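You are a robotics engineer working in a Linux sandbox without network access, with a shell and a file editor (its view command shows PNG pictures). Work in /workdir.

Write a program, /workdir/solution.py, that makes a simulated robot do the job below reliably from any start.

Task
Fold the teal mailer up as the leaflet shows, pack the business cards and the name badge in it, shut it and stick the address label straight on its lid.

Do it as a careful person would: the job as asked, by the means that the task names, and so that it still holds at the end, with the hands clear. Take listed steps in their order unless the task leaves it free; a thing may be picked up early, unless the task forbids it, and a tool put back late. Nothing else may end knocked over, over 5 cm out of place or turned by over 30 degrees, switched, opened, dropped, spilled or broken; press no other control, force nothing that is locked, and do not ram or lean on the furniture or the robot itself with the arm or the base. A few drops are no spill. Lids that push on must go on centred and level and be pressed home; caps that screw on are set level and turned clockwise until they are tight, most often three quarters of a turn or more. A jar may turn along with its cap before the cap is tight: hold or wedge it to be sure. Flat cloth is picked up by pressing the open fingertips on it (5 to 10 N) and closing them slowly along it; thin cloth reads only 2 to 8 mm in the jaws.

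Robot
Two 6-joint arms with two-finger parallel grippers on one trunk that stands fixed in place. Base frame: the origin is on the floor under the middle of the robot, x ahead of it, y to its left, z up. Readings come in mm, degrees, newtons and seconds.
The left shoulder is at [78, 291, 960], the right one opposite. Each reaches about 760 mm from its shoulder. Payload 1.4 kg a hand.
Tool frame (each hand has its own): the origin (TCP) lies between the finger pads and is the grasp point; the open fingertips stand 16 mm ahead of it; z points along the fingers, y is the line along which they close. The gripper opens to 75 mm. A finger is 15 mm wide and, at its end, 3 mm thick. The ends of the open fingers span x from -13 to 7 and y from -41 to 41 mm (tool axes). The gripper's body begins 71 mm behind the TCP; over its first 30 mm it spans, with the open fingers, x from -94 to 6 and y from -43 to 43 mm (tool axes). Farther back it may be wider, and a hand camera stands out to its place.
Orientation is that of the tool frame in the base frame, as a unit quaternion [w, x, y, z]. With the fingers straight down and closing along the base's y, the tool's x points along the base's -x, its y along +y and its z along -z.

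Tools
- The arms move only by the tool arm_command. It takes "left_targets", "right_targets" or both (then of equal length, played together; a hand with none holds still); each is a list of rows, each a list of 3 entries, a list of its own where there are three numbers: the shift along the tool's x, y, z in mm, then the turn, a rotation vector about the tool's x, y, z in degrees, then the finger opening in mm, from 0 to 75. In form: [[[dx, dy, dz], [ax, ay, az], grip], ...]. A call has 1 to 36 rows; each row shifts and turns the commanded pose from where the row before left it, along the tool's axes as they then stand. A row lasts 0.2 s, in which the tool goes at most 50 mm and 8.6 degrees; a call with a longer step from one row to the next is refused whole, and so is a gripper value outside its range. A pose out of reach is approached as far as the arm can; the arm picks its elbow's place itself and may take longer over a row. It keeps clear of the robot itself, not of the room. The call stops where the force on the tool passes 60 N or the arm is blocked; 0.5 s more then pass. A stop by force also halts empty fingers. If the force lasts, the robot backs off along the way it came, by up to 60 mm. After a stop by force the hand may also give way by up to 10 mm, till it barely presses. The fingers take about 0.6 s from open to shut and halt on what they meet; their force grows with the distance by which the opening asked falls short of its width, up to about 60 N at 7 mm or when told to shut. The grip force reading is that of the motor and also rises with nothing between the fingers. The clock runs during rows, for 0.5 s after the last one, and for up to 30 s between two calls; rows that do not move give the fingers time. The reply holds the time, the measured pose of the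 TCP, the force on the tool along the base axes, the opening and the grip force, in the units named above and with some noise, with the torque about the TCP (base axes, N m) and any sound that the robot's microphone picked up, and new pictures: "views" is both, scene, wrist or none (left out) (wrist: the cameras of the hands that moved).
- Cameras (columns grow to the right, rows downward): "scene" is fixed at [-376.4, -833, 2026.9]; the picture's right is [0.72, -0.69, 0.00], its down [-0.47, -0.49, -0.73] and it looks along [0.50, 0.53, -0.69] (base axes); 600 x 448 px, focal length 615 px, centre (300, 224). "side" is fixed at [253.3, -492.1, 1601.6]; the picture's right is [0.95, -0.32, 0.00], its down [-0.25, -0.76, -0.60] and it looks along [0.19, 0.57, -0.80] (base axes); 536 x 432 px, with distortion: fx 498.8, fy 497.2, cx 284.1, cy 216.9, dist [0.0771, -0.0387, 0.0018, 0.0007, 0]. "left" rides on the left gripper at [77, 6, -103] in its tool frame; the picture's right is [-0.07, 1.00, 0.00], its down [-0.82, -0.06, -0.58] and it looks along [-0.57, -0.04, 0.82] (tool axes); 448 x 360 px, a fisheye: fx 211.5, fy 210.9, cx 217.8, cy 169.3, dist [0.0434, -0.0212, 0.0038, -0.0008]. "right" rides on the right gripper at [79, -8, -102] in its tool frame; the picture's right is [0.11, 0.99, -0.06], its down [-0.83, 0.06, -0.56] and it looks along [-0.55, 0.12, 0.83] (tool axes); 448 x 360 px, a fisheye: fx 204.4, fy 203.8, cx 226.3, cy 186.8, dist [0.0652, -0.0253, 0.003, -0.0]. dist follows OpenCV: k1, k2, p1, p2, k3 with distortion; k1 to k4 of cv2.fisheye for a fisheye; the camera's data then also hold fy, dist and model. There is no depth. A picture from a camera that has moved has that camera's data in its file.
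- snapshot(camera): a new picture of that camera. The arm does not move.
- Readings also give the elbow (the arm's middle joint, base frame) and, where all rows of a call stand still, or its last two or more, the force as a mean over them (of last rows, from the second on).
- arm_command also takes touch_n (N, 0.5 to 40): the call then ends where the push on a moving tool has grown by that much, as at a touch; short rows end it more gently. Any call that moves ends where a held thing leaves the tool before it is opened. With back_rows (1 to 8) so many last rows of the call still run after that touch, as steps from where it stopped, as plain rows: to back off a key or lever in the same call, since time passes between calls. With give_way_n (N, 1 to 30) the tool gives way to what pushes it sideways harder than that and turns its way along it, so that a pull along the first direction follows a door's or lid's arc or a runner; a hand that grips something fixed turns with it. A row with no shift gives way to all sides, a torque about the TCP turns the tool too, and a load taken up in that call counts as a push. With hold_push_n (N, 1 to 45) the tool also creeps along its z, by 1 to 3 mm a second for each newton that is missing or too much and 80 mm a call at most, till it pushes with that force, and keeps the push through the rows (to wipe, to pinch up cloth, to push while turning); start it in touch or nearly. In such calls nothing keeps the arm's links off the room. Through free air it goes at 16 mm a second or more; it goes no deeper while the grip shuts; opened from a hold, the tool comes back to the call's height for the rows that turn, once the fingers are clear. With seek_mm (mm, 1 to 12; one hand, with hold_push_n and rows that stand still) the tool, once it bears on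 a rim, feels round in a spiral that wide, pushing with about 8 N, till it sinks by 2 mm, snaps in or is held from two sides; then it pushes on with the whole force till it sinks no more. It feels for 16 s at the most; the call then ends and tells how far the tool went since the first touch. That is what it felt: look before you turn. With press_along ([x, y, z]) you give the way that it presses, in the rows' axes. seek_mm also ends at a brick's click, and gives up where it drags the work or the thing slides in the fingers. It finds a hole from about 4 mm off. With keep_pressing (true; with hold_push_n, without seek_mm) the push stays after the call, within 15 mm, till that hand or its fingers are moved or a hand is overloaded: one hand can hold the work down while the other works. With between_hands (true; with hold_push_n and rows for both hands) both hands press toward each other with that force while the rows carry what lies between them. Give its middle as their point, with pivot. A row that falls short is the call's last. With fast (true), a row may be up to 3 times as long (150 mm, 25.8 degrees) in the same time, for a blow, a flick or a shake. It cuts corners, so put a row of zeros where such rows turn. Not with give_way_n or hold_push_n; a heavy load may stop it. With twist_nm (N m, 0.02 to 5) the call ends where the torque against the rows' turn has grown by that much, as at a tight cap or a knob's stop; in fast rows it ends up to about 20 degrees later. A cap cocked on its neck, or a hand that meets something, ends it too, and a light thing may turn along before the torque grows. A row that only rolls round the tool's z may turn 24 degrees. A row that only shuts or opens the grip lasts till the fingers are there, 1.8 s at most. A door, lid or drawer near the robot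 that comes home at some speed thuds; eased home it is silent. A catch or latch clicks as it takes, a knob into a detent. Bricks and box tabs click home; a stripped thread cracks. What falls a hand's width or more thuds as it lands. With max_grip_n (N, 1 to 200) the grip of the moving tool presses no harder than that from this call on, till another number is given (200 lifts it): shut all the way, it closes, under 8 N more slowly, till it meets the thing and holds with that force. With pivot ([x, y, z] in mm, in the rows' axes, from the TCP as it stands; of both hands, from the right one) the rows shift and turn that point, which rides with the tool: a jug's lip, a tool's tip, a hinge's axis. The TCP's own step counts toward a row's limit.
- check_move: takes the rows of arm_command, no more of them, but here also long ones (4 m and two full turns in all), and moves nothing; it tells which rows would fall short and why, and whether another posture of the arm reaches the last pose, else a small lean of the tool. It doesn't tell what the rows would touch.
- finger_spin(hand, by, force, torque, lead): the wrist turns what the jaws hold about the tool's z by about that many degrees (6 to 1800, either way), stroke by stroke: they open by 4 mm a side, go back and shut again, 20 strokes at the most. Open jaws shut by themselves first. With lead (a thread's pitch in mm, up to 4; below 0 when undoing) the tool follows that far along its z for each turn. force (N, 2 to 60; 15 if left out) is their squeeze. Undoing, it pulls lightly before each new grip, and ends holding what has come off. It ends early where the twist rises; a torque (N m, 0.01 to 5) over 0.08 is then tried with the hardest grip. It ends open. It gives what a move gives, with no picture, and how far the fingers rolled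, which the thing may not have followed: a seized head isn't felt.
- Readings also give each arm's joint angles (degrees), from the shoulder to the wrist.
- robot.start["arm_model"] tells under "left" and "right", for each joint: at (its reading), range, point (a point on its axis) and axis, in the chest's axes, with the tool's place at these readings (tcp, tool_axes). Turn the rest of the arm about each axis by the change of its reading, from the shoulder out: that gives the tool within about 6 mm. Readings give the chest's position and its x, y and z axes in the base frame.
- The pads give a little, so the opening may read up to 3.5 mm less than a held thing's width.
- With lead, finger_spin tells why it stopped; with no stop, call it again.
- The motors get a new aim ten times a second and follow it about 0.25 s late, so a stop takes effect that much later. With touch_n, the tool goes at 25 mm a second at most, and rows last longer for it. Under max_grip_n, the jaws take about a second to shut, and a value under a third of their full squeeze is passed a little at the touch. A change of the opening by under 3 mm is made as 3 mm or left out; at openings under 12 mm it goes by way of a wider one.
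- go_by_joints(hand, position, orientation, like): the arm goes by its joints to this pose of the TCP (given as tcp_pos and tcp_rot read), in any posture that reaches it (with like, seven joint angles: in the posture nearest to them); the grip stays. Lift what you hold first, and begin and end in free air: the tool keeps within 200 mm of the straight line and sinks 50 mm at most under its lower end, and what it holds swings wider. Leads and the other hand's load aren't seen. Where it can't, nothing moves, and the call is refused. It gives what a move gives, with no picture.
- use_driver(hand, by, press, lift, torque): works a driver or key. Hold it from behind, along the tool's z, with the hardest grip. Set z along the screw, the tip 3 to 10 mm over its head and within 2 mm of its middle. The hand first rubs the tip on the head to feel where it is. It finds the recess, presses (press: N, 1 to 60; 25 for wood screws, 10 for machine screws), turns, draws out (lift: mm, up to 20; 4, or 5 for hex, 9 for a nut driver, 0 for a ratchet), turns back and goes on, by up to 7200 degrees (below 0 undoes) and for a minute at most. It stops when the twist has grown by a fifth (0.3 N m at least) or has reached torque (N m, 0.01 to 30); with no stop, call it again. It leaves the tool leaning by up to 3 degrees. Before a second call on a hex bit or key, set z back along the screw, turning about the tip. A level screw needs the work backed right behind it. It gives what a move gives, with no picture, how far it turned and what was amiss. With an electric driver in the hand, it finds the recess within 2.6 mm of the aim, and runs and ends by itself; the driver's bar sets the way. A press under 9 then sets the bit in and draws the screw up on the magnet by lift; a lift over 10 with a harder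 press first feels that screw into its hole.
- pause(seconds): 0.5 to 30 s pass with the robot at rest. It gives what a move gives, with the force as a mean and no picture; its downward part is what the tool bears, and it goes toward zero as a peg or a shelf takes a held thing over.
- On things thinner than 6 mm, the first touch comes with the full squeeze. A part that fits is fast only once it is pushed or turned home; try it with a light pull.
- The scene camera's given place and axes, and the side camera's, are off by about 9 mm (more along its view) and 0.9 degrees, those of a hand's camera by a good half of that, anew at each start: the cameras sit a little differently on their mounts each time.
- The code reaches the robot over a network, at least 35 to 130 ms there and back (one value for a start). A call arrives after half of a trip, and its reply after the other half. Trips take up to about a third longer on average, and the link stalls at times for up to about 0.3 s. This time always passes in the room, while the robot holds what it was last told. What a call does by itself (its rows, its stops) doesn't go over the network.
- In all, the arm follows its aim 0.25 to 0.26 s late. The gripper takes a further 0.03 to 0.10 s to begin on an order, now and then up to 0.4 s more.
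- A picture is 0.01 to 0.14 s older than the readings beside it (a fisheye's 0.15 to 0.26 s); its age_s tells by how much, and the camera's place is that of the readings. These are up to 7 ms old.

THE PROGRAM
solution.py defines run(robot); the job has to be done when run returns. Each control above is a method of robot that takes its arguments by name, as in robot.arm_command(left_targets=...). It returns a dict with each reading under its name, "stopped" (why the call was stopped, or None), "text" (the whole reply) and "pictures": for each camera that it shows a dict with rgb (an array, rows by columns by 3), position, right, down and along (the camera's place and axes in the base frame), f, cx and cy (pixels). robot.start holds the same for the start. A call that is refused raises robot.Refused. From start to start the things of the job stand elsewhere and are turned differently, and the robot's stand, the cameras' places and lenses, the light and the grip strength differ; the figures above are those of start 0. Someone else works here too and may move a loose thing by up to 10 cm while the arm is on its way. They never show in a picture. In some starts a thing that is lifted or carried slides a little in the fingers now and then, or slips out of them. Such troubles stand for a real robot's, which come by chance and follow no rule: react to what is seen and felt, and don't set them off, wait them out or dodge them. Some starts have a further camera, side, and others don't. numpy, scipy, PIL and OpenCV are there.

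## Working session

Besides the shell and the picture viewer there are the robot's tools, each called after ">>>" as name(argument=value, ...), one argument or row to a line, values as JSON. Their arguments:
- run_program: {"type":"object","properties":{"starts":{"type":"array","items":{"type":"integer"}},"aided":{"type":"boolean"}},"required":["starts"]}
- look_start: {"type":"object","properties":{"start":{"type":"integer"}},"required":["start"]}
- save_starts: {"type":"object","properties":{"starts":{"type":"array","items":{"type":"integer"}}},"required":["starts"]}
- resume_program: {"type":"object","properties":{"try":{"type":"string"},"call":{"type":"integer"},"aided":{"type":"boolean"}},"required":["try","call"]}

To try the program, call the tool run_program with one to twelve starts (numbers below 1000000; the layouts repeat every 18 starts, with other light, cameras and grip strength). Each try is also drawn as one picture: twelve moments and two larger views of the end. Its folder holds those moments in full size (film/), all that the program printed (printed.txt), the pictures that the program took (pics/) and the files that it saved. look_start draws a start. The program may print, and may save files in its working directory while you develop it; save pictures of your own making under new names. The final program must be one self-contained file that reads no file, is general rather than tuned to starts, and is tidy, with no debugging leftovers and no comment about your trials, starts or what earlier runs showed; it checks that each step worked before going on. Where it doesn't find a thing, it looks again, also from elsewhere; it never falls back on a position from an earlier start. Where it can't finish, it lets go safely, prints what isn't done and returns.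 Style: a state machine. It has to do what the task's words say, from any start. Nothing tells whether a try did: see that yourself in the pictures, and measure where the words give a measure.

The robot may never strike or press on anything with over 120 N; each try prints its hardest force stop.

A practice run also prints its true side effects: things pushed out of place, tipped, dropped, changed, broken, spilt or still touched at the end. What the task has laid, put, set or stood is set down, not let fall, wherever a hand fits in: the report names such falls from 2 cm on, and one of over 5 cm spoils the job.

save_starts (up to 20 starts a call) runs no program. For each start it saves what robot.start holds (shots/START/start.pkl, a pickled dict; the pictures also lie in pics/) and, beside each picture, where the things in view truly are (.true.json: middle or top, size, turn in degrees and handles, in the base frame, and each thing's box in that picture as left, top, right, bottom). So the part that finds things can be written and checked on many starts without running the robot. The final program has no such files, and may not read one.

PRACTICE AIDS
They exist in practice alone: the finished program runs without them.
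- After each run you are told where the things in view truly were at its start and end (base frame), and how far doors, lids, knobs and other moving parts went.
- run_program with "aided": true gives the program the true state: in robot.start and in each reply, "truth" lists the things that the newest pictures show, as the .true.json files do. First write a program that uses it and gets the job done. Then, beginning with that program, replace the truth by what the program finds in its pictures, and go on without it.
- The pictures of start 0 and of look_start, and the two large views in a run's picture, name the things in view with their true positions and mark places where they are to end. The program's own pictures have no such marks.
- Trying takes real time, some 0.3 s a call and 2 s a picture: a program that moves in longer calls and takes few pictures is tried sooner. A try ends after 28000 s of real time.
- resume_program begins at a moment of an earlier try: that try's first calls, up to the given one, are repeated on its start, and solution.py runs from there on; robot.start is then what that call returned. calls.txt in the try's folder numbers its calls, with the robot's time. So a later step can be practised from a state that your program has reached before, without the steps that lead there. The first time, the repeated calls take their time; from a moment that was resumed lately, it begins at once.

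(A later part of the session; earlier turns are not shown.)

View /workdir/w/a.png

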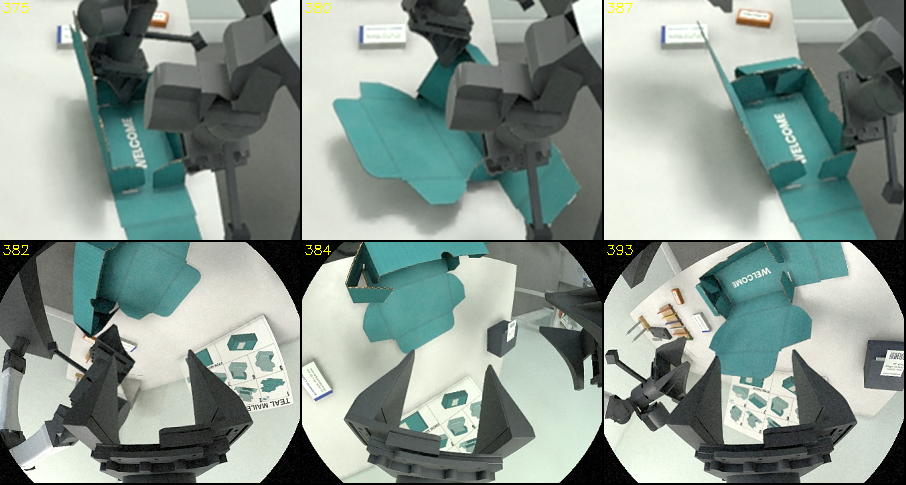

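```bash
cd /workdir/s && wc -l *.py *.sh && cat 10_head.py 30_mailer.py
```

```text
   139 10_head.py
   110 20_arm.py
    93 30_mailer.py
   181 40_vision.py
   101 42_things.py
    57 45_calib.py
    51 50_bench.py
    41 52_map.py
   266 60_motion.py
   153 65_eyes.py
   263 70_moves.py
    71 72_handling.py
    89 74_worker.py
   108 76_shove.py
   360 80_job.py
     7 a.py
    25 chk.py
   112 dev.py
    25 dry.py
     8 ed.py
    12 mkdata.py
    47 mock.py
    47 off.py
    25 offd.py
    15 sh.py
    10 tr.py
     9 x.py
     1 l.sh
     6 mk.sh
     2 o.sh
  2434 total
"""Folds the teal mailer, packs it, shuts it and labels it.

The job is a state machine (class Job, at the end of the file). Lengths are in mm, angles in
degrees, forces in N, and poses are 4x4 matrices. A hand's pose is that of its fingertips.
The mailer's frame lies in the middle of its floor: x to its right, y toward its lid, z up.
"""
import itertools
from collections import Counter, namedtuple

import cv2
import numpy as np
from scipy import ndimage, optimize
from scipy.sparse import csgraph, csr_matrix
from scipy.spatial.transform import Rotation

LEFT, RIGHT = 'left', 'right'
HANDS = (LEFT, RIGHT)
SIDE = {LEFT: -1, RIGHT: 1}
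OTHER = {LEFT: RIGHT, RIGHT: LEFT}
X, Y, Z = 0, 1, 2
UP = np.array([0.0, 0.0, 1.0])
inv, norm = np.linalg.inv, np.linalg.norm


class Setback(Exception):
    """A step did not go as meant; the state machine clears the hands and looks again."""


# ------------------------------------------------------------------------------------ geometry

def sin(degrees):
    return np.sin(np.radians(degrees))


def cos(degrees):
    return np.cos(np.radians(degrees))


def atan(y, x):
    return np.degrees(np.arctan2(y, x))


def wrap(degrees, period=360):
    return (degrees + period / 2) % period - period / 2


def unit(v):
    return np.asarray(v, float) / (norm(v, axis=-1, keepdims=True) + 1e-12)


def turn(axis, degrees):
    pose = np.zeros(np.shape(degrees) + (4, 4)) + np.eye(4)
    i, j = (axis + 1) % 3, (axis + 2) % 3
    pose[..., i, i] = pose[..., j, j] = cos(degrees)
    pose[..., j, i] = sin(degrees)
    pose[..., i, j] = -pose[..., j, i]
    return pose


def shift(x, y, z):
    pose = np.zeros(np.broadcast(x, y, z).shape + (4, 4)) + np.eye(4)
    pose[..., 0, 3], pose[..., 1, 3], pose[..., 2, 3] = x, y, z
    return pose


def spin(rotvec):
    pose = np.zeros(np.shape(rotvec)[:-1] + (4, 4)) + np.eye(4)
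    pose[..., :3, :3] = Rotation.from_rotvec(np.radians(rotvec)).as_matrix()
    return pose


def rotvec_of(pose):
    return np.degrees(Rotation.from_matrix(pose[..., :3, :3]).as_rotvec())


def facing(z, x):
    """The orientation with this z axis and with its x axis as near to x as can be."""
    pose = np.eye(4)
    pose[:3, 2] = unit(z)
    pose[:3, 1] = unit(np.cross(z, x))
    pose[:3, 0] = np.cross(pose[:3, 1], pose[:3, 2])
    return pose


def place(pose):
    return pose[..., :3, 3]


def yaw_of(pose):
    return atan(pose[..., 1, 0], pose[..., 0, 0])


def carry(pose, points):
    """Points (n, 3) given in a pose's frame, in the frame that holds the pose."""
    return np.asarray(points, float) @ np.swapaxes(pose[..., :3, :3], -1, -2) + pose[..., None, :3, 3]


def nudge(pose, change):
    """A pose shifted by change[:3] and turned about its own origin by change[3:]."""
    moved = spin(change[3:6]) @ pose
    moved[:3, 3] = place(pose) + change[:3]
    return moved


def blend(a, b, fractions):
    """Poses along the straight way from a to b."""
    fractions = np.asarray(fractions, float)[:, None]
    poses = a @ spin(fractions * rotvec_of(inv(a) @ b))
    poses[:, :3, 3] = place(a) + fractions * (place(b) - place(a))
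    return poses


def apart(a, b):
    """Distance and angle between two poses."""
    return norm(place(a) - place(b)), norm(rotvec_of(inv(a) @ b))


def distance_to_block(points, pose, half_size):
    beyond = np.abs((points - place(pose)) @ pose[:3, :3]) - half_size
    return norm(np.maximum(beyond, 0), axis=-1) + np.minimum(beyond.max(-1), 0)


def level_points(xs, ys, height):
    return np.stack(np.meshgrid(xs, ys, height, indexing='ij'), -1)[:, :, 0]


def along_edges(corners, step):
    """Points along a flat polygon's edges, and the outward normals there."""
    corners = np.c_[corners, np.zeros(len(corners))]
    ahead = np.roll(corners, -1, 0)
    sense = np.sign(np.cross(corners, ahead)[:, 2].sum())
    points, normals = [], []
    for a, b in zip(corners, ahead):
        count = max(1, int(norm(b - a) / step))
        points += [a + (b - a) * (k + 0.5) / count for k in range(count)]
        normals += [sense * np.cross(unit(b - a), UP)] * count
    return np.array(points), np.array(normals)


# ---------------------------------------------------------------------------------- the mailer

CARD = 2.2                                  # thickness
HALF_WIDTH, HALF_DEPTH, WALL = 100.6, 55.0, 57.8
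LID_DEPTH, LID_HALF_WIDTH, FLAP = 107.9, 92.6, 51.8
BLANK_MIDDLE, BLANK_RADIUS = (0, 44, 0), 238.0      # the smallest circle round the flat blank
BLANK_BALANCE = (0, 58, 0)
Panel = namedtuple('Panel', 'name parent hinge axis corners')


def die_cut():
    """The panels as they lie in the flat blank, each after the one that it hangs on."""
    def both_halves(half):
        return half + [(-x, y) for x, y in half[::-1] if x]

    forward, backward = np.array([1, 0, 0]), np.array([-1, 0, 0])
    panels = [
        Panel('floor', None, (0, 0, 0), forward, both_halves([(100.6, -55), (100.6, 55)])),
        Panel('front', 'floor', (0, -55, 0), backward,
              both_halves([(98.4, -55), (98.4, -112.7), (10, -112.7), (7, -105.7), (0, -102.7)])),
        Panel('back', 'floor', (0, 55, 0), forward, both_halves([(98.4, 55), (98.4, 112.8)])),
        Panel('lid', 'back', (0, 112.8, 0), forward, both_halves([(92.6, 112.8), (92.6, 220.7)])),
        Panel('flap', 'lid', (0, 220.7, 0), forward,
              both_halves([(87, 220.7), (87, 252), (85, 261), (78, 269), (68, 272.5)]))]
    ear = np.array([(98.4, 57.5), (146.7, 57.5), (146.7, 95.5), (122, 109.5), (98.4, 111.3)])
    wing = [(92.6, 115.5), (104, 118), (116, 126), (128, 140), (140, 158), (140, 198.5), (92.6, 216)]
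    for side, s in SIDE.items():
        for name, parent, corners in (
                ('front ear', 'front', ear * [1, -1]), ('back ear', 'back', ear), ('wing', 'lid', wing),
                ('outer', 'floor', [(100.6, -55), (158.8, -55), (158.8, 55), (100.6, 55)]),
                ('top', side + ' outer', [(158.8, -53), (163.7, -53), (163.7, 53), (158.8, 53)]),
                ('inner', side + ' top', [(163.7, -52.7), (220.3, -49), (220.3, 49), (163.7, 52.7)])):
            corners = np.array(corners) * [s, 1]
            panels.append(Panel(f'{side} {name}', parent, (corners[0, 0], 0, 0), np.array([0, -s, 0]), corners))
    return panels


PANELS = die_cut()
PANEL = {panel.name: index for index, panel in enumerate(PANELS)}
HINGES = np.array([panel.hinge for panel in PANELS], float)
HINGE_AXES = np.array([panel.axis for panel in PANELS], float)


def hangs_on(index):
    """The creases that move a panel."""
    parent = PANELS[index].parent
    return [index] + hangs_on(PANEL[parent]) if parent else []


MOVED_BY = np.array([[crease in hangs_on(index) for crease in PANEL.values()] for index in PANEL.values()])
EDGES = [along_edges(panel.corners, 4) for panel in PANELS]
EDGE_POINTS, EDGE_NORMALS = (np.vstack(part) for part in zip(*EDGES))
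EDGE_PANEL = np.concatenate([[index] * len(points) for index, (points, _) in enumerate(EDGES)])


class Mailer:
    """The mailer's pose and the angle of each crease (0: flat)."""

    def __init__(self, pose, angles=None):
        self.pose = pose
        self.angles = np.zeros(len(PANELS)) if angles is None else angles
        folds = shift(*HINGES.T) @ spin(HINGE_AXES * self.angles[:, None]) @ shift(*-HINGES.T)
        frames = []
        for panel, fold in zip(PANELS, folds):
            frames.append(frames[PANEL[panel.parent]] @ fold if panel.parent else pose)
        self.frames = np.array(frames)

    def __getitem__(self, name):
        return self.angles[PANEL[name]]

    def folded(self, changes):
        angles = self.angles.copy()
        for name, angle in changes.items():
            angles[PANEL[name]] = angle
        return Mailer(self.pose, angles)

    def moved(self, pose):
        return Mailer(pose, self.angles)

    def edges(self):
        """Points on all panels' edges, with the outward direction and the panel's normal."""
        frames = self.frames[EDGE_PANEL]
        points, outward = (np.einsum('nij,nj->ni', frames[:, :3, :3], v) for v in (EDGE_POINTS, EDGE_NORMALS))
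        return points + place(frames), outward, frames[:, :3, 2]

    def blocks(self):
        blocks = []
        for panel, frame in zip(PANELS, self.frames):
            low, high = np.min(panel.corners, 0), np.max(panel.corners, 0)
            blocks.append((frame @ shift(*(low + high) / 2, 0), np.r_[(high - low) / 2, CARD / 2]))
        return blocks
```

```bash
cd /workdir/s && cat 40_vision.py 65_eyes.py
```

```text
# -------------------------------------------------------------------------------------- seeing

TEAL = 0.27             # least log ratio of green and blue to red in a teal pixel
BLUR = 0.27             # pixels by which blur moves a dark outline outward


def sample(image, pixels, outside=0):
    """An image's values at pixel positions (..., 2)."""
    flat = np.asarray(pixels, np.float32).reshape(-1, 2)
    grid = np.vstack([flat, np.zeros((-len(flat) % 500, 2), np.float32)]).reshape(-1, 500, 2)
    values = cv2.remap(np.asarray(image, np.float32), grid, None, cv2.INTER_LINEAR, borderValue=outside)
    return values.reshape((-1,) + image.shape[2:])[:len(flat)].reshape(np.shape(pixels)[:-1] + image.shape[2:])


def disc(radius):
    return cv2.getStructuringElement(cv2.MORPH_ELLIPSE, (2 * radius + 1, 2 * radius + 1))


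def white_of(rgb):
    """The colour that the bench top has in a picture."""
    smooth = cv2.GaussianBlur(rgb.astype(np.float32), (0, 0), 1) + 6
    return np.median(smooth[smooth[..., 0] > np.percentile(smooth[..., 0], 85)], 0)


class View:
    """A picture, scaled so that the bench top is about 1, and the camera that took it."""

    def __init__(self, picture, white):
        self.lens = {key: picture.get(key) for key in ('f', 'fy', 'cx', 'cy', 'dist', 'model')}
        self.pose = self.told_pose = shift(*picture['position']) @ facing(picture['along'], picture['right'])
        self.colour = (cv2.GaussianBlur(picture['rgb'].astype(np.float32), (0, 0), 0.6) + 6) / np.float32(white)
        self.red = self.colour[..., 0].copy()
        self.tealness = np.log(self.colour[..., 1:].min(-1) / self.red)
        self.teal = self.tealness > TEAL
        self.not_teal = (self.tealness < 0.15) & (self.red > 0.45)

    def project(self, points, pose=None):
        pose, lens = self.pose if pose is None else pose, self.lens
        x, y, z = np.moveaxis((points - place(pose)) @ pose[:3, :3], -1, 0)
        radius = np.hypot(x, y) + 1e-9
        if lens['model'] == 'fisheye':
            angle = np.minimum(np.arctan2(radius, z), 1.5)
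            scale = angle * np.polyval(list(lens['dist'])[::-1] + [1], angle ** 2) / radius
        else:
            scale = 1 / np.maximum(z, 1e-3)
        return np.stack([lens['f'] * x * scale + lens['cx'], (lens['fy'] or lens['f']) * y * scale + lens['cy']], -1)

    def evidence(self):
        """1 where the mailer is, -1 where it surely is not, 0 where something dark may hide it."""
        return self.teal.astype(np.float32) - self.not_teal

    def silhouette(self, mailer, pose=None):
        pixels = self.project(mailer.edges()[0], pose)
        mask = np.zeros(self.red.shape, np.uint8)
        for index in PANEL.values():
            cv2.fillPoly(mask, [np.int32(16 * pixels[EDGE_PANEL == index])], 1, shift=4)
        return mask

    def across(self, points, along, outward, pose=None):
        """For points on edges: their pixels, the way across the edge, and pixels that way per mm."""
        pixels = self.project(points, pose)
        rates = np.stack([self.project(points + step, pose) - pixels for step in np.eye(3)], -1)
        normals = unit(np.einsum('nij,nj->ni', rates, along)[:, ::-1] * [1, -1])
        gains = np.einsum('ni,nij->nj', normals, rates)
        sense = np.sign((gains * outward).sum(1))[:, None]
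        return pixels, normals * sense, gains * sense

    def outline_misses(self, mailer, reach, pose):
        """How far the teal outline lies from the model's: points, panels, gains and misses."""
        points, outward, faces = mailer.edges()
        points = points + faces * np.sign(((place(pose) - points) * faces).sum(1))[:, None] * CARD / 2
        pixels, normals, gains = self.across(points, np.cross(faces, outward), outward, pose)
        beyond = np.maximum(norm(gains, axis=1) * 3.5, 2.5)[:, None] * normals
        mask = self.silhouette(mailer, pose)
        free = np.flatnonzero(sample(mask, pixels + beyond, 1) + sample(mask, pixels + 1.8 * beyond, 1) < 0.3)
        steps = np.arange(-reach - 2, reach + 2.1, 0.5)
        lines = pixels[:, None] + steps[:, None] * normals[:, None]
        teal, red = sample(self.tealness, lines)[free], sample(self.red, lines)[free]
        rise = red[:, 5:-3] - red[:, 3:-5]
        fitting = rise * (teal[:, :-8] > TEAL) * (teal[:, 8:] < 0.2) * (red[:, 8:] > np.maximum(1.6 * red[:, :-8], 0.38))
        found, misses = peaks(fitting, rise, steps[4:-4], 0.05)
        free = free[found]
        return points[free], EDGE_PANEL[free], gains[free], misses[found] - BLUR


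def peaks(scores, profiles, steps, least):
    """For each row: whether its best score is a real peak, and where it is, to a part of a step."""
    best, rows = scores.argmax(1), np.arange(len(scores))
    inner = best.clip(1, len(steps) - 2)
    a, b, c = (profiles[rows, inner + k] for k in (-1, 0, 1))
    part = np.clip(0.5 * (a - c) / np.minimum(a - 2 * b + c, -1e-5), -1, 1)
    return (scores[rows, best] > least) & (best == inner), steps[inner] + part * (steps[1] - steps[0])


def robust_step(gains, misses, state, spread, scale, noise):
    """One Gauss-Newton step that discounts misses far over scale; also gives the information."""
    step = np.zeros(len(state))
    for _ in range(4):
        weights = 1 / (1 + ((misses - gains @ step) / scale) ** 2) / noise ** 2
        information = gains.T @ (gains * weights[:, None])
        step = np.linalg.solve(information + np.diag(spread ** -2.0),
                               gains.T @ (weights * misses) - state / spread ** 2)
    return step, information


Fit = namedtuple('Fit', 'mailer cameras information support')


def fit_mailer(guess, views, pose_spread, angle_spread, camera_spread, reaches, noise=1.0):
    """Fits the mailer's pose, its creases and the cameras' poses to its outline in the views."""
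    own = 6 + len(PANELS)
    spread = np.maximum(np.r_[pose_spread, np.zeros(len(PANELS)) + angle_spread,
                              np.tile(camera_spread, len(views))], 1e-3)
    state = np.zeros(len(spread))
    mailer, cameras = guess, [view.pose for view in views]
    for reach in reaches:
        axes = np.einsum('nij,nj->ni', mailer.frames[:, :3, :3], HINGE_AXES)
        hinges = place(mailer.frames @ shift(*HINGES.T))
        rows, misses = [], []
        for k, (view, camera) in enumerate(zip(views, cameras)):
            points, panels, gains, miss = view.outline_misses(mailer, reach, camera)
            row = np.zeros((len(miss), len(state)))
            row[:, :6] = np.c_[gains, np.radians(np.cross(points - place(mailer.pose), gains))]
            row[:, 6:own] = np.radians((np.cross(points[:, None] - hinges, gains[:, None]) * axes).sum(-1)) * MOVED_BY[panels]
            row[:, own + 6 * k:own + 6 * k + 6] = -np.c_[gains, np.radians(np.cross(points - place(camera), gains))]
            rows.append(row)
            misses.append(miss)
        rows, misses = np.vstack(rows), np.concatenate(misses)
        step, information = robust_step(rows, misses, state, spread, max(reach / 5, 0.5), noise * max(reach / 3, 1))
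        state += step
        mailer = Mailer(nudge(guess.pose, state), guess.angles + state[6:own])
        cameras = [nudge(view.pose, state[own + 6 * k:]) for k, view in enumerate(views)]
    return Fit(mailer, cameras, information, int((np.abs(misses - rows @ step) < 1).sum()))


def find_blank(view, height):
    """The flat blank's rough pose on a level at this height, and the share of it that is seen."""
    cell, half = 6.0, 44
    xs, ys = np.arange(-60, 1000, cell), np.arange(-800, 800, cell)
    seen = sample(view.evidence(), view.project(level_points(xs, ys, height)))
    best = (-1, None)
    for yaw in range(0, 360, 4):
        centred = turn(Z, yaw) @ inv(shift(*BLANK_MIDDLE))
        shape = np.zeros((2 * half + 1, 2 * half + 1), np.float32)
        for panel in PANELS:
            corners = np.asarray(panel.corners) @ centred[:2, :2].T + centred[:2, 3]
            cv2.fillPoly(shape, [np.int32(16 * (corners[:, ::-1] / cell + half))], 1, shift=4)
        scores = cv2.matchTemplate(seen, 2 * shape - cv2.dilate(shape, disc(3)), cv2.TM_CCORR) / shape.sum()
        i, j = np.unravel_index(scores.argmax(), scores.shape)
        if scores[i, j] > best[0]:
            best = (scores[i, j], shift(xs[i + half], ys[j + half], height) @ centred)
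    return best


Sighting = namedtuple('Sighting', 'camera information support')


def sight_blank(view, blank):
    """The camera's pose in the frame of the flat blank, which lies roughly at this pose."""
    fit = fit_mailer(Mailer(blank), [view], np.zeros(6), 0, [15] * 3 + [4] * 3, (16, 12, 8, 5, 3, 3))
    rotation = np.kron(np.eye(2), blank[:3, :3])
    return Sighting(inv(blank) @ fit.cameras[0], rotation.T @ fit.information[-6:, -6:] @ rotation, fit.support)


def fingertip_pixels(views, expected):
    """Where the open fingertips show in a hand's pictures: they stay dark in all of them."""
    green = np.percentile([view.colour[..., 1] for view in views], 85, axis=0)
    right = unit(expected[1] - expected[0])
    down = np.array([-right[1], right[0]])
    offsets = np.arange(-30, 30, 0.2)
    tips = []
    for middle in expected:
        pixels = middle + offsets[:, None, None] * down + offsets[None, :, None] * right
        patch = sample(green, pixels)
        parts, _ = ndimage.label(patch < (np.percentile(patch, 3) + np.percentile(patch[:150], 50)) / 2)
        rows, columns = np.nonzero(parts == 1 + np.bincount(parts.ravel())[1:].argmax())
        end = rows < rows.min() + 12
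        tips.append(middle + offsets[rows.min()] * down + offsets[columns[end]].mean() * right)
    return np.array(tips)


# ------------------------------------------------------------------------------------- looking

CAMERA_PLACE = np.array([78.0, 0, -118])        # in the fingertips' frame
SIGHT_LINE = 10                                 # the middle of the unhidden field, off the tool's z
SURE = 0.28                                     # least score of a thing that is really seen


class Eyes:
    """Keeps the bench model true, with the cameras on the hands."""
    LOOKOUTS = ((330, 480), (430, 300), (400, 100), (300, 30), (300, 200))

    def __init__(self, hands):
        self.hands, self.bench, self.random = hands, hands.bench, hands.random

    def look_round(self, hand):
        views = []
        for x, y in self.LOOKOUTS:
            self.hands.go(hand, lookout(hand, x, -y * SIDE[hand], 1000), WIDE_OPEN)
            views.append(self.hands.look(hand))
        return views

    def calibration_poses(self, view, blank, count):
        """Varied poses over the blank from which a hand's camera sees most of it."""
        hand, random, tries = view.hand, self.random, 5000
        tips = random.uniform([300, -170, 70], [560, 170, 230], (tries, 3))
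        tips += [0, place(blank)[Y] / 2 - 60 * SIDE[hand], place(blank)[Z]]
        poses = (shift(*tips.T) @ turn(X, SIDE[hand] * random.uniform(-15, 65, tries))
                 @ turn(Y, 180 - random.uniform(-15, 55, tries)) @ turn(Z, random.uniform(-180, 180, tries)))
        joints, margin = joints_for(hand, poses)
        cameras = poses @ inv(view.reading) @ view.told_pose
        pixels = view.project(carry(inv(cameras), carry(blank, EDGE_POINTS[::12])), np.eye(4))
        offsets = pixels - [view.lens['cx'], view.lens['cy']]
        seen = ((norm(offsets, axis=-1) < 0.95 * view.lens['f']) & (pixels[..., 1] > 5) & (offsets[..., 1] < 25)).mean(1)
        good = np.flatnonzero((margin > 8) & (seen > 0.5))
        good = good[self.hands.clearance(hand, joints[good], WIDE_OPEN) > 25]
        if len(good) < count:
            raise Setback('the blank lies out of sight')
        scaled, chosen = joints[good] / [15, 15, 25, 35, 25, 50], [0]
        while len(chosen) < count:
            chosen.append(norm(scaled[:, None] - scaled[chosen], axis=-1).min(1).argmax())
        left, tour, at = list(good[chosen]), [], self.hands[hand].joints
        while left:
            tour.append(left.pop(np.abs(joints[left] - at).max(1).argmin()))
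            at = joints[tour[-1]]
        return poses[tour]

    def circle_blank(self, hand):
        """One hand's pictures of the bench and the flat blank, and the blank's rough pose."""
        views = self.look_round(hand)
        (share, blank), view = max(((find_blank(view, self.bench.height), view) for view in views), key=lambda f: f[0][0])
        if share < 0.4:
            raise Setback('no flat mailer is to be seen')
        blank = view.pose @ inv(sight_blank(view, blank).camera)
        self.bench.corner[Z, 3] = place(blank)[Z]
        over_blank = norm(GRID[..., :2] - place(blank)[:2], axis=-1) < 120
        self.bench.set_clutter(np.where(over_blank, 20, self.bench.clutter))
        for pose in self.calibration_poses(view, blank, 30):
            self.hands.go(hand, pose)
            views.append(self.hands.look(hand))
        self.hands.park(hand)
        return views, blank

    def survey(self):
        """Calibrates both arms on the flat blank, finds the things and maps the bench."""
        hands, bench = self.hands, self.bench
        for hand in sorted(HANDS, key=lambda hand: SIDE[hand] * place(hands[hand].pose)[Y]):
            hands.park(hand)
        (left, blank), (right, _) = (self.circle_blank(hand) for hand in HANDS)
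        guesses = {view: find_blank(view, bench.height)[1] for view in left + right}
        for _ in range(2):
            surveys = [ArmSurvey(views, [sight_blank(view, guesses[view]) for view in views]) for views in (left, right)]
            (hands[LEFT].errors, hands[RIGHT].errors), blank = calibrate(surveys, blank)
            for view in guesses:
                hands[view.hand].correct(view)
                guesses[view] = blank
        for survey in surveys:
            arm = hands[survey.hand]
            arm.aim = Way(arm.pose, WIDE_OPEN)
            if ((survey.misses(arm.errors, blank) ** 2).sum(1) > 40).mean() > 0.25:
                raise Setback('the pictures of the blank do not agree')
        bench.mailer = Mailer(blank)
        bench.corner[Z, 3] = place(blank)[Z] - CARD / 2
        wide = len(self.LOOKOUTS)
        for name in (CARDS, BADGE, LABEL):
            if not (self.spot(name, left[:wide] + right[:wide]) or self.spot(name, left[wide:] + right[wide:])):
                raise Setback(f'no {name} to be seen')
        bench.corner, heights = map_bench(left + right, bench.mailer, bench.things.values())
        bench.set_clutter(heights)

    def look_at(self, hand, target, direction, distance):
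        """Takes a picture of a point from about this direction and distance."""
        count, random = 900, self.random
        toward = unit(unit(direction) + random.normal(0, 0.3, (count, 3)) * random.uniform(0, 1.6, (count, 1)))
        ranges = distance * random.uniform(0.92, 1.35, count)
        poses = (shift(*(target + toward * ranges[:, None]).T) @ turn(Z, atan(toward[:, Y], toward[:, X]))
                 @ turn(Y, 180 + np.degrees(np.arccos(toward[:, Z]))) @ turn(Z, random.uniform(0, 360, count))
                 @ turn(Y, SIGHT_LINE) @ shift(*-CAMERA_PLACE))
        joints, margin = joints_for(hand, poses)
        costs = (60 * norm(toward - unit(direction), axis=1) + 40 * np.abs(ranges / distance - 1)
                 + 0.12 * np.abs(joints[:, 5]) + 0.05 * np.abs(joints - self.hands[hand].joints).max(1))
        costs[(margin < 8) | (self.hands.clearance(hand, joints, WIDE_OPEN) < 32)] = np.inf
        if np.isinf(costs.min()):
            raise Setback('there is no place to look from')
        self.hands.go(hand, poses[costs.argmin()], WIDE_OPEN)
        return self.hands.look(hand)

    def note(self, thing):
        if thing.name == LABEL:
            if thing.pose[:3, 0] @ self.bench.corner[:3, 0] < 0:
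                thing = thing._replace(pose=thing.pose @ turn(Z, 180))
            self.bench.things[FEEDER] = Thing(FEEDER, thing.pose @ shift(FEEDER_BEHIND_LABEL, 0, 0), 1.0)
        self.bench.things[thing.name] = thing
        return thing

    def spot(self, name, views):
        """Searches pictures for a thing that lies in its usual way, and notes it."""
        top = self.bench.height + LOOKS[FEEDER if name == LABEL else name].size[Z]
        score, thing = max((spot_thing(name, view, top) for view in views), key=lambda find: find[0])
        return self.note(thing) if score > SURE else None

    def find(self, name, hand):
        """A close look at a thing; where it is not, wider looks from other sides."""
        for distance, stray in ((210, 0), (320, 0), (320, 0.5), (360, 0.5), (360, 0.8)):
            for _ in range(2):
                last = place(self.bench.things[name].pose)
                direction = UP + 0.3 * unit(SHOULDER[hand] - last) + self.random.normal(0, stray, 3) * [1, 1, 0]
                thing = self.spot(name, [self.look_at(hand, last, direction, distance)])
                if thing is None:
                    break
                if distance == 210 and norm(place(thing.pose) - last) < 40:
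                    return thing
                distance, stray = 210, 0
        raise Setback(f'no {name} to be seen')

    def confirm(self, name, hand):
        """From where the hand is, makes sure that a thing still lies where it was seen."""
        before = self.bench.things[name]
        share, thing = fit_thing(before, [self.hands.look(hand)])
        if share < 0.45 or norm(place(thing.pose) - place(before.pose)) > 7:
            raise Setback(f'the {name} moved')

    def watch(self, unsure=(), hands=HANDS):
        """Looks at the mailer with these hands and brings its model up to date."""
        points = self.bench.mailer.edges()[0]
        middle, reach = (points.min(0) + points.max(0)) / 2, norm(np.ptp(points, axis=0)) / 2
        views = [self.look_at(hand, middle, (-0.25, -0.7 * SIDE[hand], 1), 150 + 0.55 * reach) for hand in hands]
        self.track(views, unsure)
        return self.bench.mailer

    def track(self, views, unsure):
        pass
```

```bash
cd /workdir/s && cat 80_job.py
```

```text
# ---------------------------------------------------------------------------- the state machine

SITES = np.array(list(itertools.product(np.arange(335, 486, 15.0), np.arange(-240, 241, 24.0), np.arange(-114, -65, 8.0))))
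OVERHANG = 21           # of the front wall over the bench's edge, for the first fold
LABEL_SEAT = shift(15, 0, WALL + CARD)
PACKING_TILTS, OVER_WALL = (36, 32, 40), 68
PATIENCE = 12           # setbacks that one state may have


class Job:
    """Each state is a method that does a part of the job, or sees it done, and names the next state."""

    def __init__(self, robot):
        self.bench = Bench()
        self.hands = Hands(robot, self.bench)
        self.eyes, self.worker = Eyes(self.hands), Worker(self.hands)
        self.slider = Slider(self.worker)
        self.state, self.visits, self.shaken = 'survey', Counter(), False
        self.peaks, self.locked, self.packed = {}, set(), set()

    @property
    def mailer(self):
        return self.bench.mailer

    def run(self):
        while self.state != 'done':
            self.visits[self.state] += 1
            if self.visits[self.state] > PATIENCE:
                print(f'Not finished: stopped at the step "{self.state}".')
                break
            self.advance()

    def advance(self):
        try:
            if self.shaken:
                self.recover()
            self.state = getattr(self, self.state)()
        except Setback as setback:
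            print(f'{self.state}: {setback}')
            self.shaken = True

    def recover(self):
        """Frees the hands after a setback and looks at the mailer anew."""
        self.free_hands()
        if self.mailer:
            self.eyes.watch(PANEL)
        self.shaken = False

    def free_hands(self):
        right = self.hands[RIGHT]
        if right.load and abs(right.width - right.load.size[Y]) > 6:
            self.eyes.note(right.load._replace(pose=shift(*place(right.pose)[:2], self.bench.height + right.load.size[Z])))
            right.load = None
        for hand in sorted(HANDS, key=lambda hand: -place(self.hands[hand].pose)[Z]):
            if self.hands[hand].load is None:
                self.worker.withdraw(hand)

    # ---- choosing where to work

    def loose_items(self):
        return [self.bench.things[name] for name in ITEMS if name not in self.packed]

    def site_costs(self, sites):
        """How poor these places are for the mailer as it is, whatever is to be done there."""
        points = carry(sites, self.mailer.moved(np.eye(4)).edges()[0][::5])
        gaps = self.bench.distance(points, (MAILER,) + ITEMS).min(1)
        crowding = sum(distance_to_block(points, *item.block()).min(1) < 15 for item in self.loose_items())
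        return 3 * np.maximum(15 - gaps, 0) + 8 * crowding

    def best_site(self, scripts, sites, fits_here, leans=LEANS):
        """The best pose for the mailer (None: where it is) and the best of the scripts to play there."""
        x, y = place(sites)[:, X], place(sites)[:, Y]
        costs = self.site_costs(sites)
        liking = 0.06 * np.abs(x - 395) + 0.025 * np.abs(y) + 0.12 * np.abs(yaw_of(sites) + 90 - 0.6 * atan(y, x))
        few = np.argsort(costs + liking)[:90:2]
        sites, costs = sites[few], costs[few] + 6 + 0.5 * liking[few]
        if fits_here:
            sites, costs = np.concatenate([sites, self.mailer.pose[None]]), np.r_[costs, 0]
        totals = np.array([costs + self.worker.judge_at_mailer(script, sites, leans)[0] + 2 * rank for rank, script in enumerate(scripts)])
        choice, site = np.unravel_index(totals.argmin(), totals.shape)
        LOG('site', choice, place(sites[site]), yaw_of(sites[site]), totals.min(), totals[:, -1] if fits_here else '')
        return None if fits_here and site == len(sites) - 1 else sites[site], choice

    def bring_mailer(self, scripts, leans=LEANS):
        """Takes the mailer to where one of the scripts can be played, and tells which."""
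        def supported(poses):
            floor = carry(poses, [(x, -HALF_DEPTH, 0) for x in (-HALF_WIDTH, HALF_WIDTH)])
            return self.bench.inset(floor).min(-1)

        sites = shift(SITES[:, 0], SITES[:, 1], place(self.mailer.pose)[Z]) @ turn(Z, SITES[:, 2])
        site, choice = self.best_site(scripts, sites[supported(sites) > 10], supported(self.mailer.pose) > 0, leans)
        if site is not None:
            self.carry_mailer(site)
        return choice

    def work_on_mailer(self, scripts, later=()):
        return self.perform(scripts[self.bring_mailer([script + list(later) for script in scripts])], later)

    def perform(self, script, later=(), path=None, leans=LEANS):
        """Makes room for a script and for the mailer's path, and plays the script; gives the hands' leans."""
        frame = self.mailer.pose
        leans = self.worker.judge_at_mailer(script + list(later), frame, leans)[1]
        sweeps = self.worker.sweeps(script, frame, leans)
        self.make_room(np.vstack(list(sweeps.values()) + ([] if path is None else [self.swept_by(path)])))
        for hand in sweeps:
            self.hands.make_way(hand, frame @ key_ways(script, hand)[0])
        LOG('leans', leans)
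        self.worker.play(script, frame, leans)
        return leans

    def swept_by(self, path):
        points = carry(path, self.mailer.moved(np.eye(4)).edges()[0][::4]).reshape(-1, 3)
        return np.c_[points, np.full(len(points), 4)]

    def carry_mailer(self, site):
        here = self.mailer.pose
        scripts = [carry_script(hand, self.mailer, inv(here) @ site) for hand in HANDS]
        script = min(scripts, key=lambda script: self.worker.judge_at_mailer(script, here)[0])
        self.perform(script, path=blend(here, site, np.linspace(0, 1, 8)))
        self.bench.mailer = self.mailer.moved(site)
        self.eyes.watch()

    def make_room(self, spheres):
        """Sets aside the items that lie in the way of these spheres (x, y, z, radius)."""
        for item in self.loose_items():
            if (distance_to_block(spheres[:, :3], *item.block()) - spheres[:, 3]).min() < 10:
                self.set_aside(item.name, spheres)

    # ---- handling the items

    def easiest(self, options, frame, ignoring, limit=20):
        """Of (cost, script, ...) tuples, the one with the least cost and strain, or None."""
        costs = [option[0] + self.worker.judge(option[1], frame, ignoring)[0] for option in options]
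        LOG('easiest', np.argmin(costs), min(costs), options[np.argmin(costs)][0])
        return options[np.argmin(costs)] if min(costs) < limit else None

    def pick_up(self, item, tilts):
        """Picks an item up, if a grip with one of these tilts is in reach; tells the grip or None."""
        options = [(rank, pick_script(RIGHT, item, on_item(item, half_turn, tilt)), half_turn, tilt)
                   for rank, tilt in enumerate(tilts) for half_turn in (0, 180)]
        flat = (MAILER,) if self.mailer['front'] < 20 else ()
        best = self.easiest(options, item.pose, (item.name,) + flat)
        if best is None:
            return None
        _, script, half_turn, tilt = best
        self.worker.play(script[:1], item.pose)
        self.eyes.confirm(item.name, RIGHT)
        self.hands[RIGHT].squeeze = GENTLE_SQUEEZE
        self.worker.play(script[1:], item.pose)
        hold = on_item(item, 0, tilt)
        self.hands[RIGHT].load = item._replace(pose=inv(hold) @ turn(Z, half_turn))
        del self.bench.things[item.name]
        return hold

    def put_down(self, hold, seat, depth):
        item = self.hands[RIGHT].load
        self.worker.play(put_script(RIGHT, item, hold, depth), seat)
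        self.hands[RIGHT].load, self.hands[RIGHT].squeeze = None, FULL_SQUEEZE
        self.eyes.note(item._replace(pose=seat @ hold @ item.pose))

    def rake(self, item):
        out = place(item.pose) - SHOULDER[RIGHT]
        options = [(abs(aside) / 5 + tilt / 10, rake_script(RIGHT, item, atan(out[Y], out[X]) - yaw_of(item.pose) + aside, tilt, roll))
                   for aside in (0, -15, 15) for tilt in range(20, 61, 4) for roll in (0, 90, -90)]
        best = self.easiest(options, item.pose, (item.name,), 60)
        if best is None:
            raise Setback(f'the {item.name} cannot be reached')
        self.worker.play(best[1], item.pose)
        self.eyes.note(item._replace(pose=shift(*-90 * unit(out * [1, 1, 0])) @ item.pose))

    def set_aside(self, name, spheres):
        """Lays an item where it is easy to pick up and clear of these spheres."""
        self.hands.park(LEFT)
        for _ in range(4):
            item = self.eyes.find(name, RIGHT)
            hold = self.pick_up(item, (20, 30, 10, 0, 38, -10, 45))
            if hold is not None:
                break
            self.rake(item)
        else:
            raise Setback(f'the {name} cannot be picked up')
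        spots = level_points(np.arange(260, 640, 15.0), np.arange(-620, 60, 15.0), self.bench.height + item.size[Z]).reshape(-1, 3)
        out = (spots - SHOULDER[RIGHT]) * [1, 1, 0]
        seats = shift(*spots.T) @ turn(Z, atan(out[:, Y], out[:, X]))
        corners = carry(seats, item._replace(pose=np.eye(4)).corners()[1::2])
        low = spheres[spheres[:, Z] - spheres[:, 3] < self.bench.height + 40]
        room = np.min([self.bench.distance(corners).min(1), self.bench.distance(spots) - 25, self.bench.inset(corners).min(1) + 15,
                       [(distance_to_block(low[:, :3], seat, item.size / 2) - low[:, 3]).min() for seat in seats]], 0)
        costs = (0.03 * np.maximum(55 - room, 0) ** 2 + 0.04 * np.abs(norm(out, axis=1) - 430) + 0.01 * spots[:, Y]
                 + self.worker.judge(put_script(RIGHT, item, hold, 35), seats, ())[0])
        LOG('aside', name, spots[costs.argmin()], costs.min(), room[costs.argmin()])
        self.put_down(hold, seats[costs.argmin()], 35)

    def lock_side(self, hand, leans):
        """Levers on a rolled side wall till its tabs click, and lets it go; tells whether they did."""
        arm, clicks = self.hands[hand], self.hands.clicks
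        for _ in range(4):
            self.worker.play([squeeze_step(hand, min(arm.width + 3.5, 20))], self.mailer.pose, leans)
            if arm.width < 6.8:
                break
        for step in lever_steps(hand):
            home = self.hands.clicks >= clicks + 2
            self.worker.play([step], self.mailer.pose, leans)
            if home:
                break
        self.hands.wait(6)
        slid = place(arm.pose - self.mailer.pose @ astride_side(hand, 98, 29, 0))
        self.bench.mailer = self.mailer.moved(shift(*slid[:2], 0) @ self.mailer.pose)
        self.hands.let_go(hand, 18)
        self.worker.play(leave_side(hand, arm.width), self.mailer.pose, leans)
        return self.hands.clicks > clicks

    def next_peak(self, crease, usual, wanted, most):
        """How far to overbend a crease: as usual at first, then by what the last bend fell short."""
        if crease in self.peaks and self.mailer[crease] > wanted - 30:
            usual = max(usual, self.peaks[crease] + (wanted - self.mailer[crease]) / SPRING)
        self.peaks[crease] = min(usual, most)
        return self.peaks[crease]

    # ---- the states

    def survey(self):
        self.eyes.survey()
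        return 'lay_out_blank'

    def lay_out_blank(self):
        """Slides the blank till its front wall juts out over the bench's edge, and makes the first fold."""
        def overhangs(poses):
            return -self.bench.inset(carry(poses, [(x, -HALF_DEPTH - WALL, 0) for x in (-50, 50)]))

        if self.mailer['front'] > 50:
            return 'fold_front'
        facing_edge = turn(Z, yaw_of(self.bench.corner) - 90)
        sites = shift(400, np.arange(-260, 261, 10.0), place(self.mailer.pose)[Z]) @ facing_edge
        sites = sites @ shift(0, overhangs(sites).mean(1) - OVERHANG, 0)
        scripts = [first_fold_script(hand, self.mailer, tilt) for tilt in (30, 26, 22, 19) for hand in HANDS]
        here = overhangs(self.mailer.pose)
        ready = here.min() > 14 or (self.mailer['front'] > 30 and abs(wrap(yaw_of(self.mailer.pose) + 90)) < 40)
        site, choice = self.best_site(scripts, sites, ready, LEANS[:3])
        if site is None:
            self.perform(scripts[choice], leans=LEANS[:3])
            self.eyes.watch(['front'])
        else:
            path = self.slider.path(site)
            self.make_room(self.swept_by(path) + [0, 0, 0, 10])
            self.slider.slide(path)
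            self.eyes.watch()
        return 'lay_out_blank'

    def fold_front(self):
        if self.mailer['front'] > 84 or self.peaks.get('front') == 165:
            return 'fold_back'
        peak = self.next_peak('front', 149, 89, 165)
        self.work_on_mailer([front_script(hand, self.mailer, peak) for hand in HANDS])
        self.eyes.watch(['front'])
        return 'fold_front'

    def fold_back(self):
        if self.mailer['back'] > 87 or (self.mailer['back'] > 75 and self.peaks.get('back') == 165):
            return 'fold_ears'
        peak = self.next_peak('back', 152, 92, 165)
        self.work_on_mailer([back_script(hand, self.mailer, peak) for hand in (RIGHT, LEFT)])
        self.eyes.watch(['back', 'lid', 'front'])
        return 'fold_back'

    def fold_ears(self):
        for hand in HANDS:
            peaks = {end: self.next_peak(f'{hand} {end} ear', usual, 93, 162) for end, usual in (('back', 154), ('front', 144))
                     if hand not in self.locked and self.mailer[f'{hand} {end} ear'] < 84}
            if peaks:
                self.work_on_mailer([ears_script(hand, self.mailer, peaks)])
                self.eyes.watch([f'{hand} back ear', f'{hand} front ear'])
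                return 'fold_ears'
        return 'fold_sides'

    def fold_sides(self):
        if not self.locked and self.mailer['back'] < 83.5 and self.visits['fold_sides'] % 2:
            self.work_on_mailer([back_script(hand, self.mailer) for hand in (RIGHT, LEFT)])
            self.eyes.watch(['back'])
            return 'fold_sides'
        for hand in (RIGHT, LEFT):
            if hand not in self.locked:
                leans = self.work_on_mailer([side_script(hand, self.mailer)], lever_steps(hand)[:3])
                clicked = self.lock_side(hand, leans)
                self.eyes.watch([f'{hand} {part}' for part in ('outer', 'top', 'inner')])
                if clicked and self.mailer[f'{hand} outer'] > 80:
                    self.locked.add(hand)
                return 'fold_sides'
        return 'pack'

    def pack(self):
        for item in self.loose_items():
            seat = seat_in_mailer(item)
            self.bring_mailer([put_script(RIGHT, item, on_item(item, 0, PACKING_TILTS[0]), OVER_WALL, seat)], NO_LEAN)
            self.hands.park(LEFT)
            hold = self.pick_up(self.eyes.find(item.name, RIGHT), PACKING_TILTS)
            if hold is None:
                self.set_aside(item.name, self.swept_by(self.mailer.pose[None]))
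                return 'pack'
            self.eyes.watch(hands=[LEFT])
            self.hands.park(LEFT)
            self.put_down(hold, self.mailer.pose @ seat, OVER_WALL)
            self.packed.add(item.name)
            self.eyes.watch()
            return 'pack'
        return 'fold_wings'

    def fold_wings(self):
        for hand in HANDS:
            if self.mailer[f'{hand} wing'] < 92:
                self.work_on_mailer([wing_script(hand, self.mailer, self.next_peak(f'{hand} wing', 174, 98, 195))])
                self.eyes.watch([f'{hand} wing'])
                return 'fold_wings'
        return 'fold_flap'

    def fold_flap(self):
        if self.mailer['flap'] > 45:
            return 'shut'
        self.work_on_mailer([flap_script(hand, self.mailer, 110) for hand in HANDS])
        self.eyes.watch(['flap'])
        return 'fold_flap'

    def shut(self):
        if self.mailer['lid'] > 70:
            return 'stick_label'
        self.work_on_mailer([shut_script(hand, self.mailer) for hand in (RIGHT, LEFT)])
        self.eyes.watch(['lid', 'flap'])
        return 'shut'

    def stick_label(self):
        self.hands.park(RIGHT)
        label = self.eyes.find(LABEL, LEFT)
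        options = []
        for swing, side in itertools.product(range(-75, 76, 15), (1, -1)):
            seats = self.mailer.pose @ LABEL_SEAT @ turn(Z, np.array([90, -90]))
            strains = self.worker.judge(sum(lay_script(LEFT, swing, side), []), seats, (MAILER,) + ITEMS)[0]
            options += [(strains.min() + 0.25 * abs(swing) + 0.4 * (pitch - 30), peel_script(LEFT, swing, pitch, side),
                         swing, side, (90, -90)[strains.argmin()], pitch) for pitch in range(30, 56, 5)]
        _, peel, swing, side, yaw, pitch = self.easiest(options, label.pose, (LABEL,), np.inf)
        LOG('label', swing, side, yaw, pitch)
        self.worker.play(peel, label.pose)
        self.hands[LEFT].load = label._replace(pose=inv(on_label(-27, 0, swing, 0, side)))
        del self.bench.things[LABEL]
        seat = self.mailer.pose @ LABEL_SEAT @ turn(Z, yaw)
        hover, lay, leave = lay_script(LEFT, swing, side)
        self.worker.play(hover + lay, seat)
        self.hands[LEFT].load = None
        high, on = (leaning(RIGHT, *place(LABEL_SEAT @ turn(Z, yaw) @ shift(16, 0, z)), 0.9) for z in (35, 1))
        self.worker.play([Step(RIGHT, [Way(high), Way(on), Way(on, force=down(6))], True)], self.mailer.pose)
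        self.worker.play(leave, seat)
        self.worker.play([Step(RIGHT, [Way(on), Way(high)])], self.mailer.pose)
        self.hands.park(LEFT)
        for x, y in ((-5, 0), (-28, -16), (-28, 16), (28, 16), (28, -16)):
            self.worker.play(press_steps(RIGHT, *place(LABEL_SEAT @ turn(Z, yaw) @ shift(x, y, 0))[:2], 5), self.mailer.pose)
        self.eyes.watch()
        return 'done'


def run(robot):
    Job(robot).run()
```

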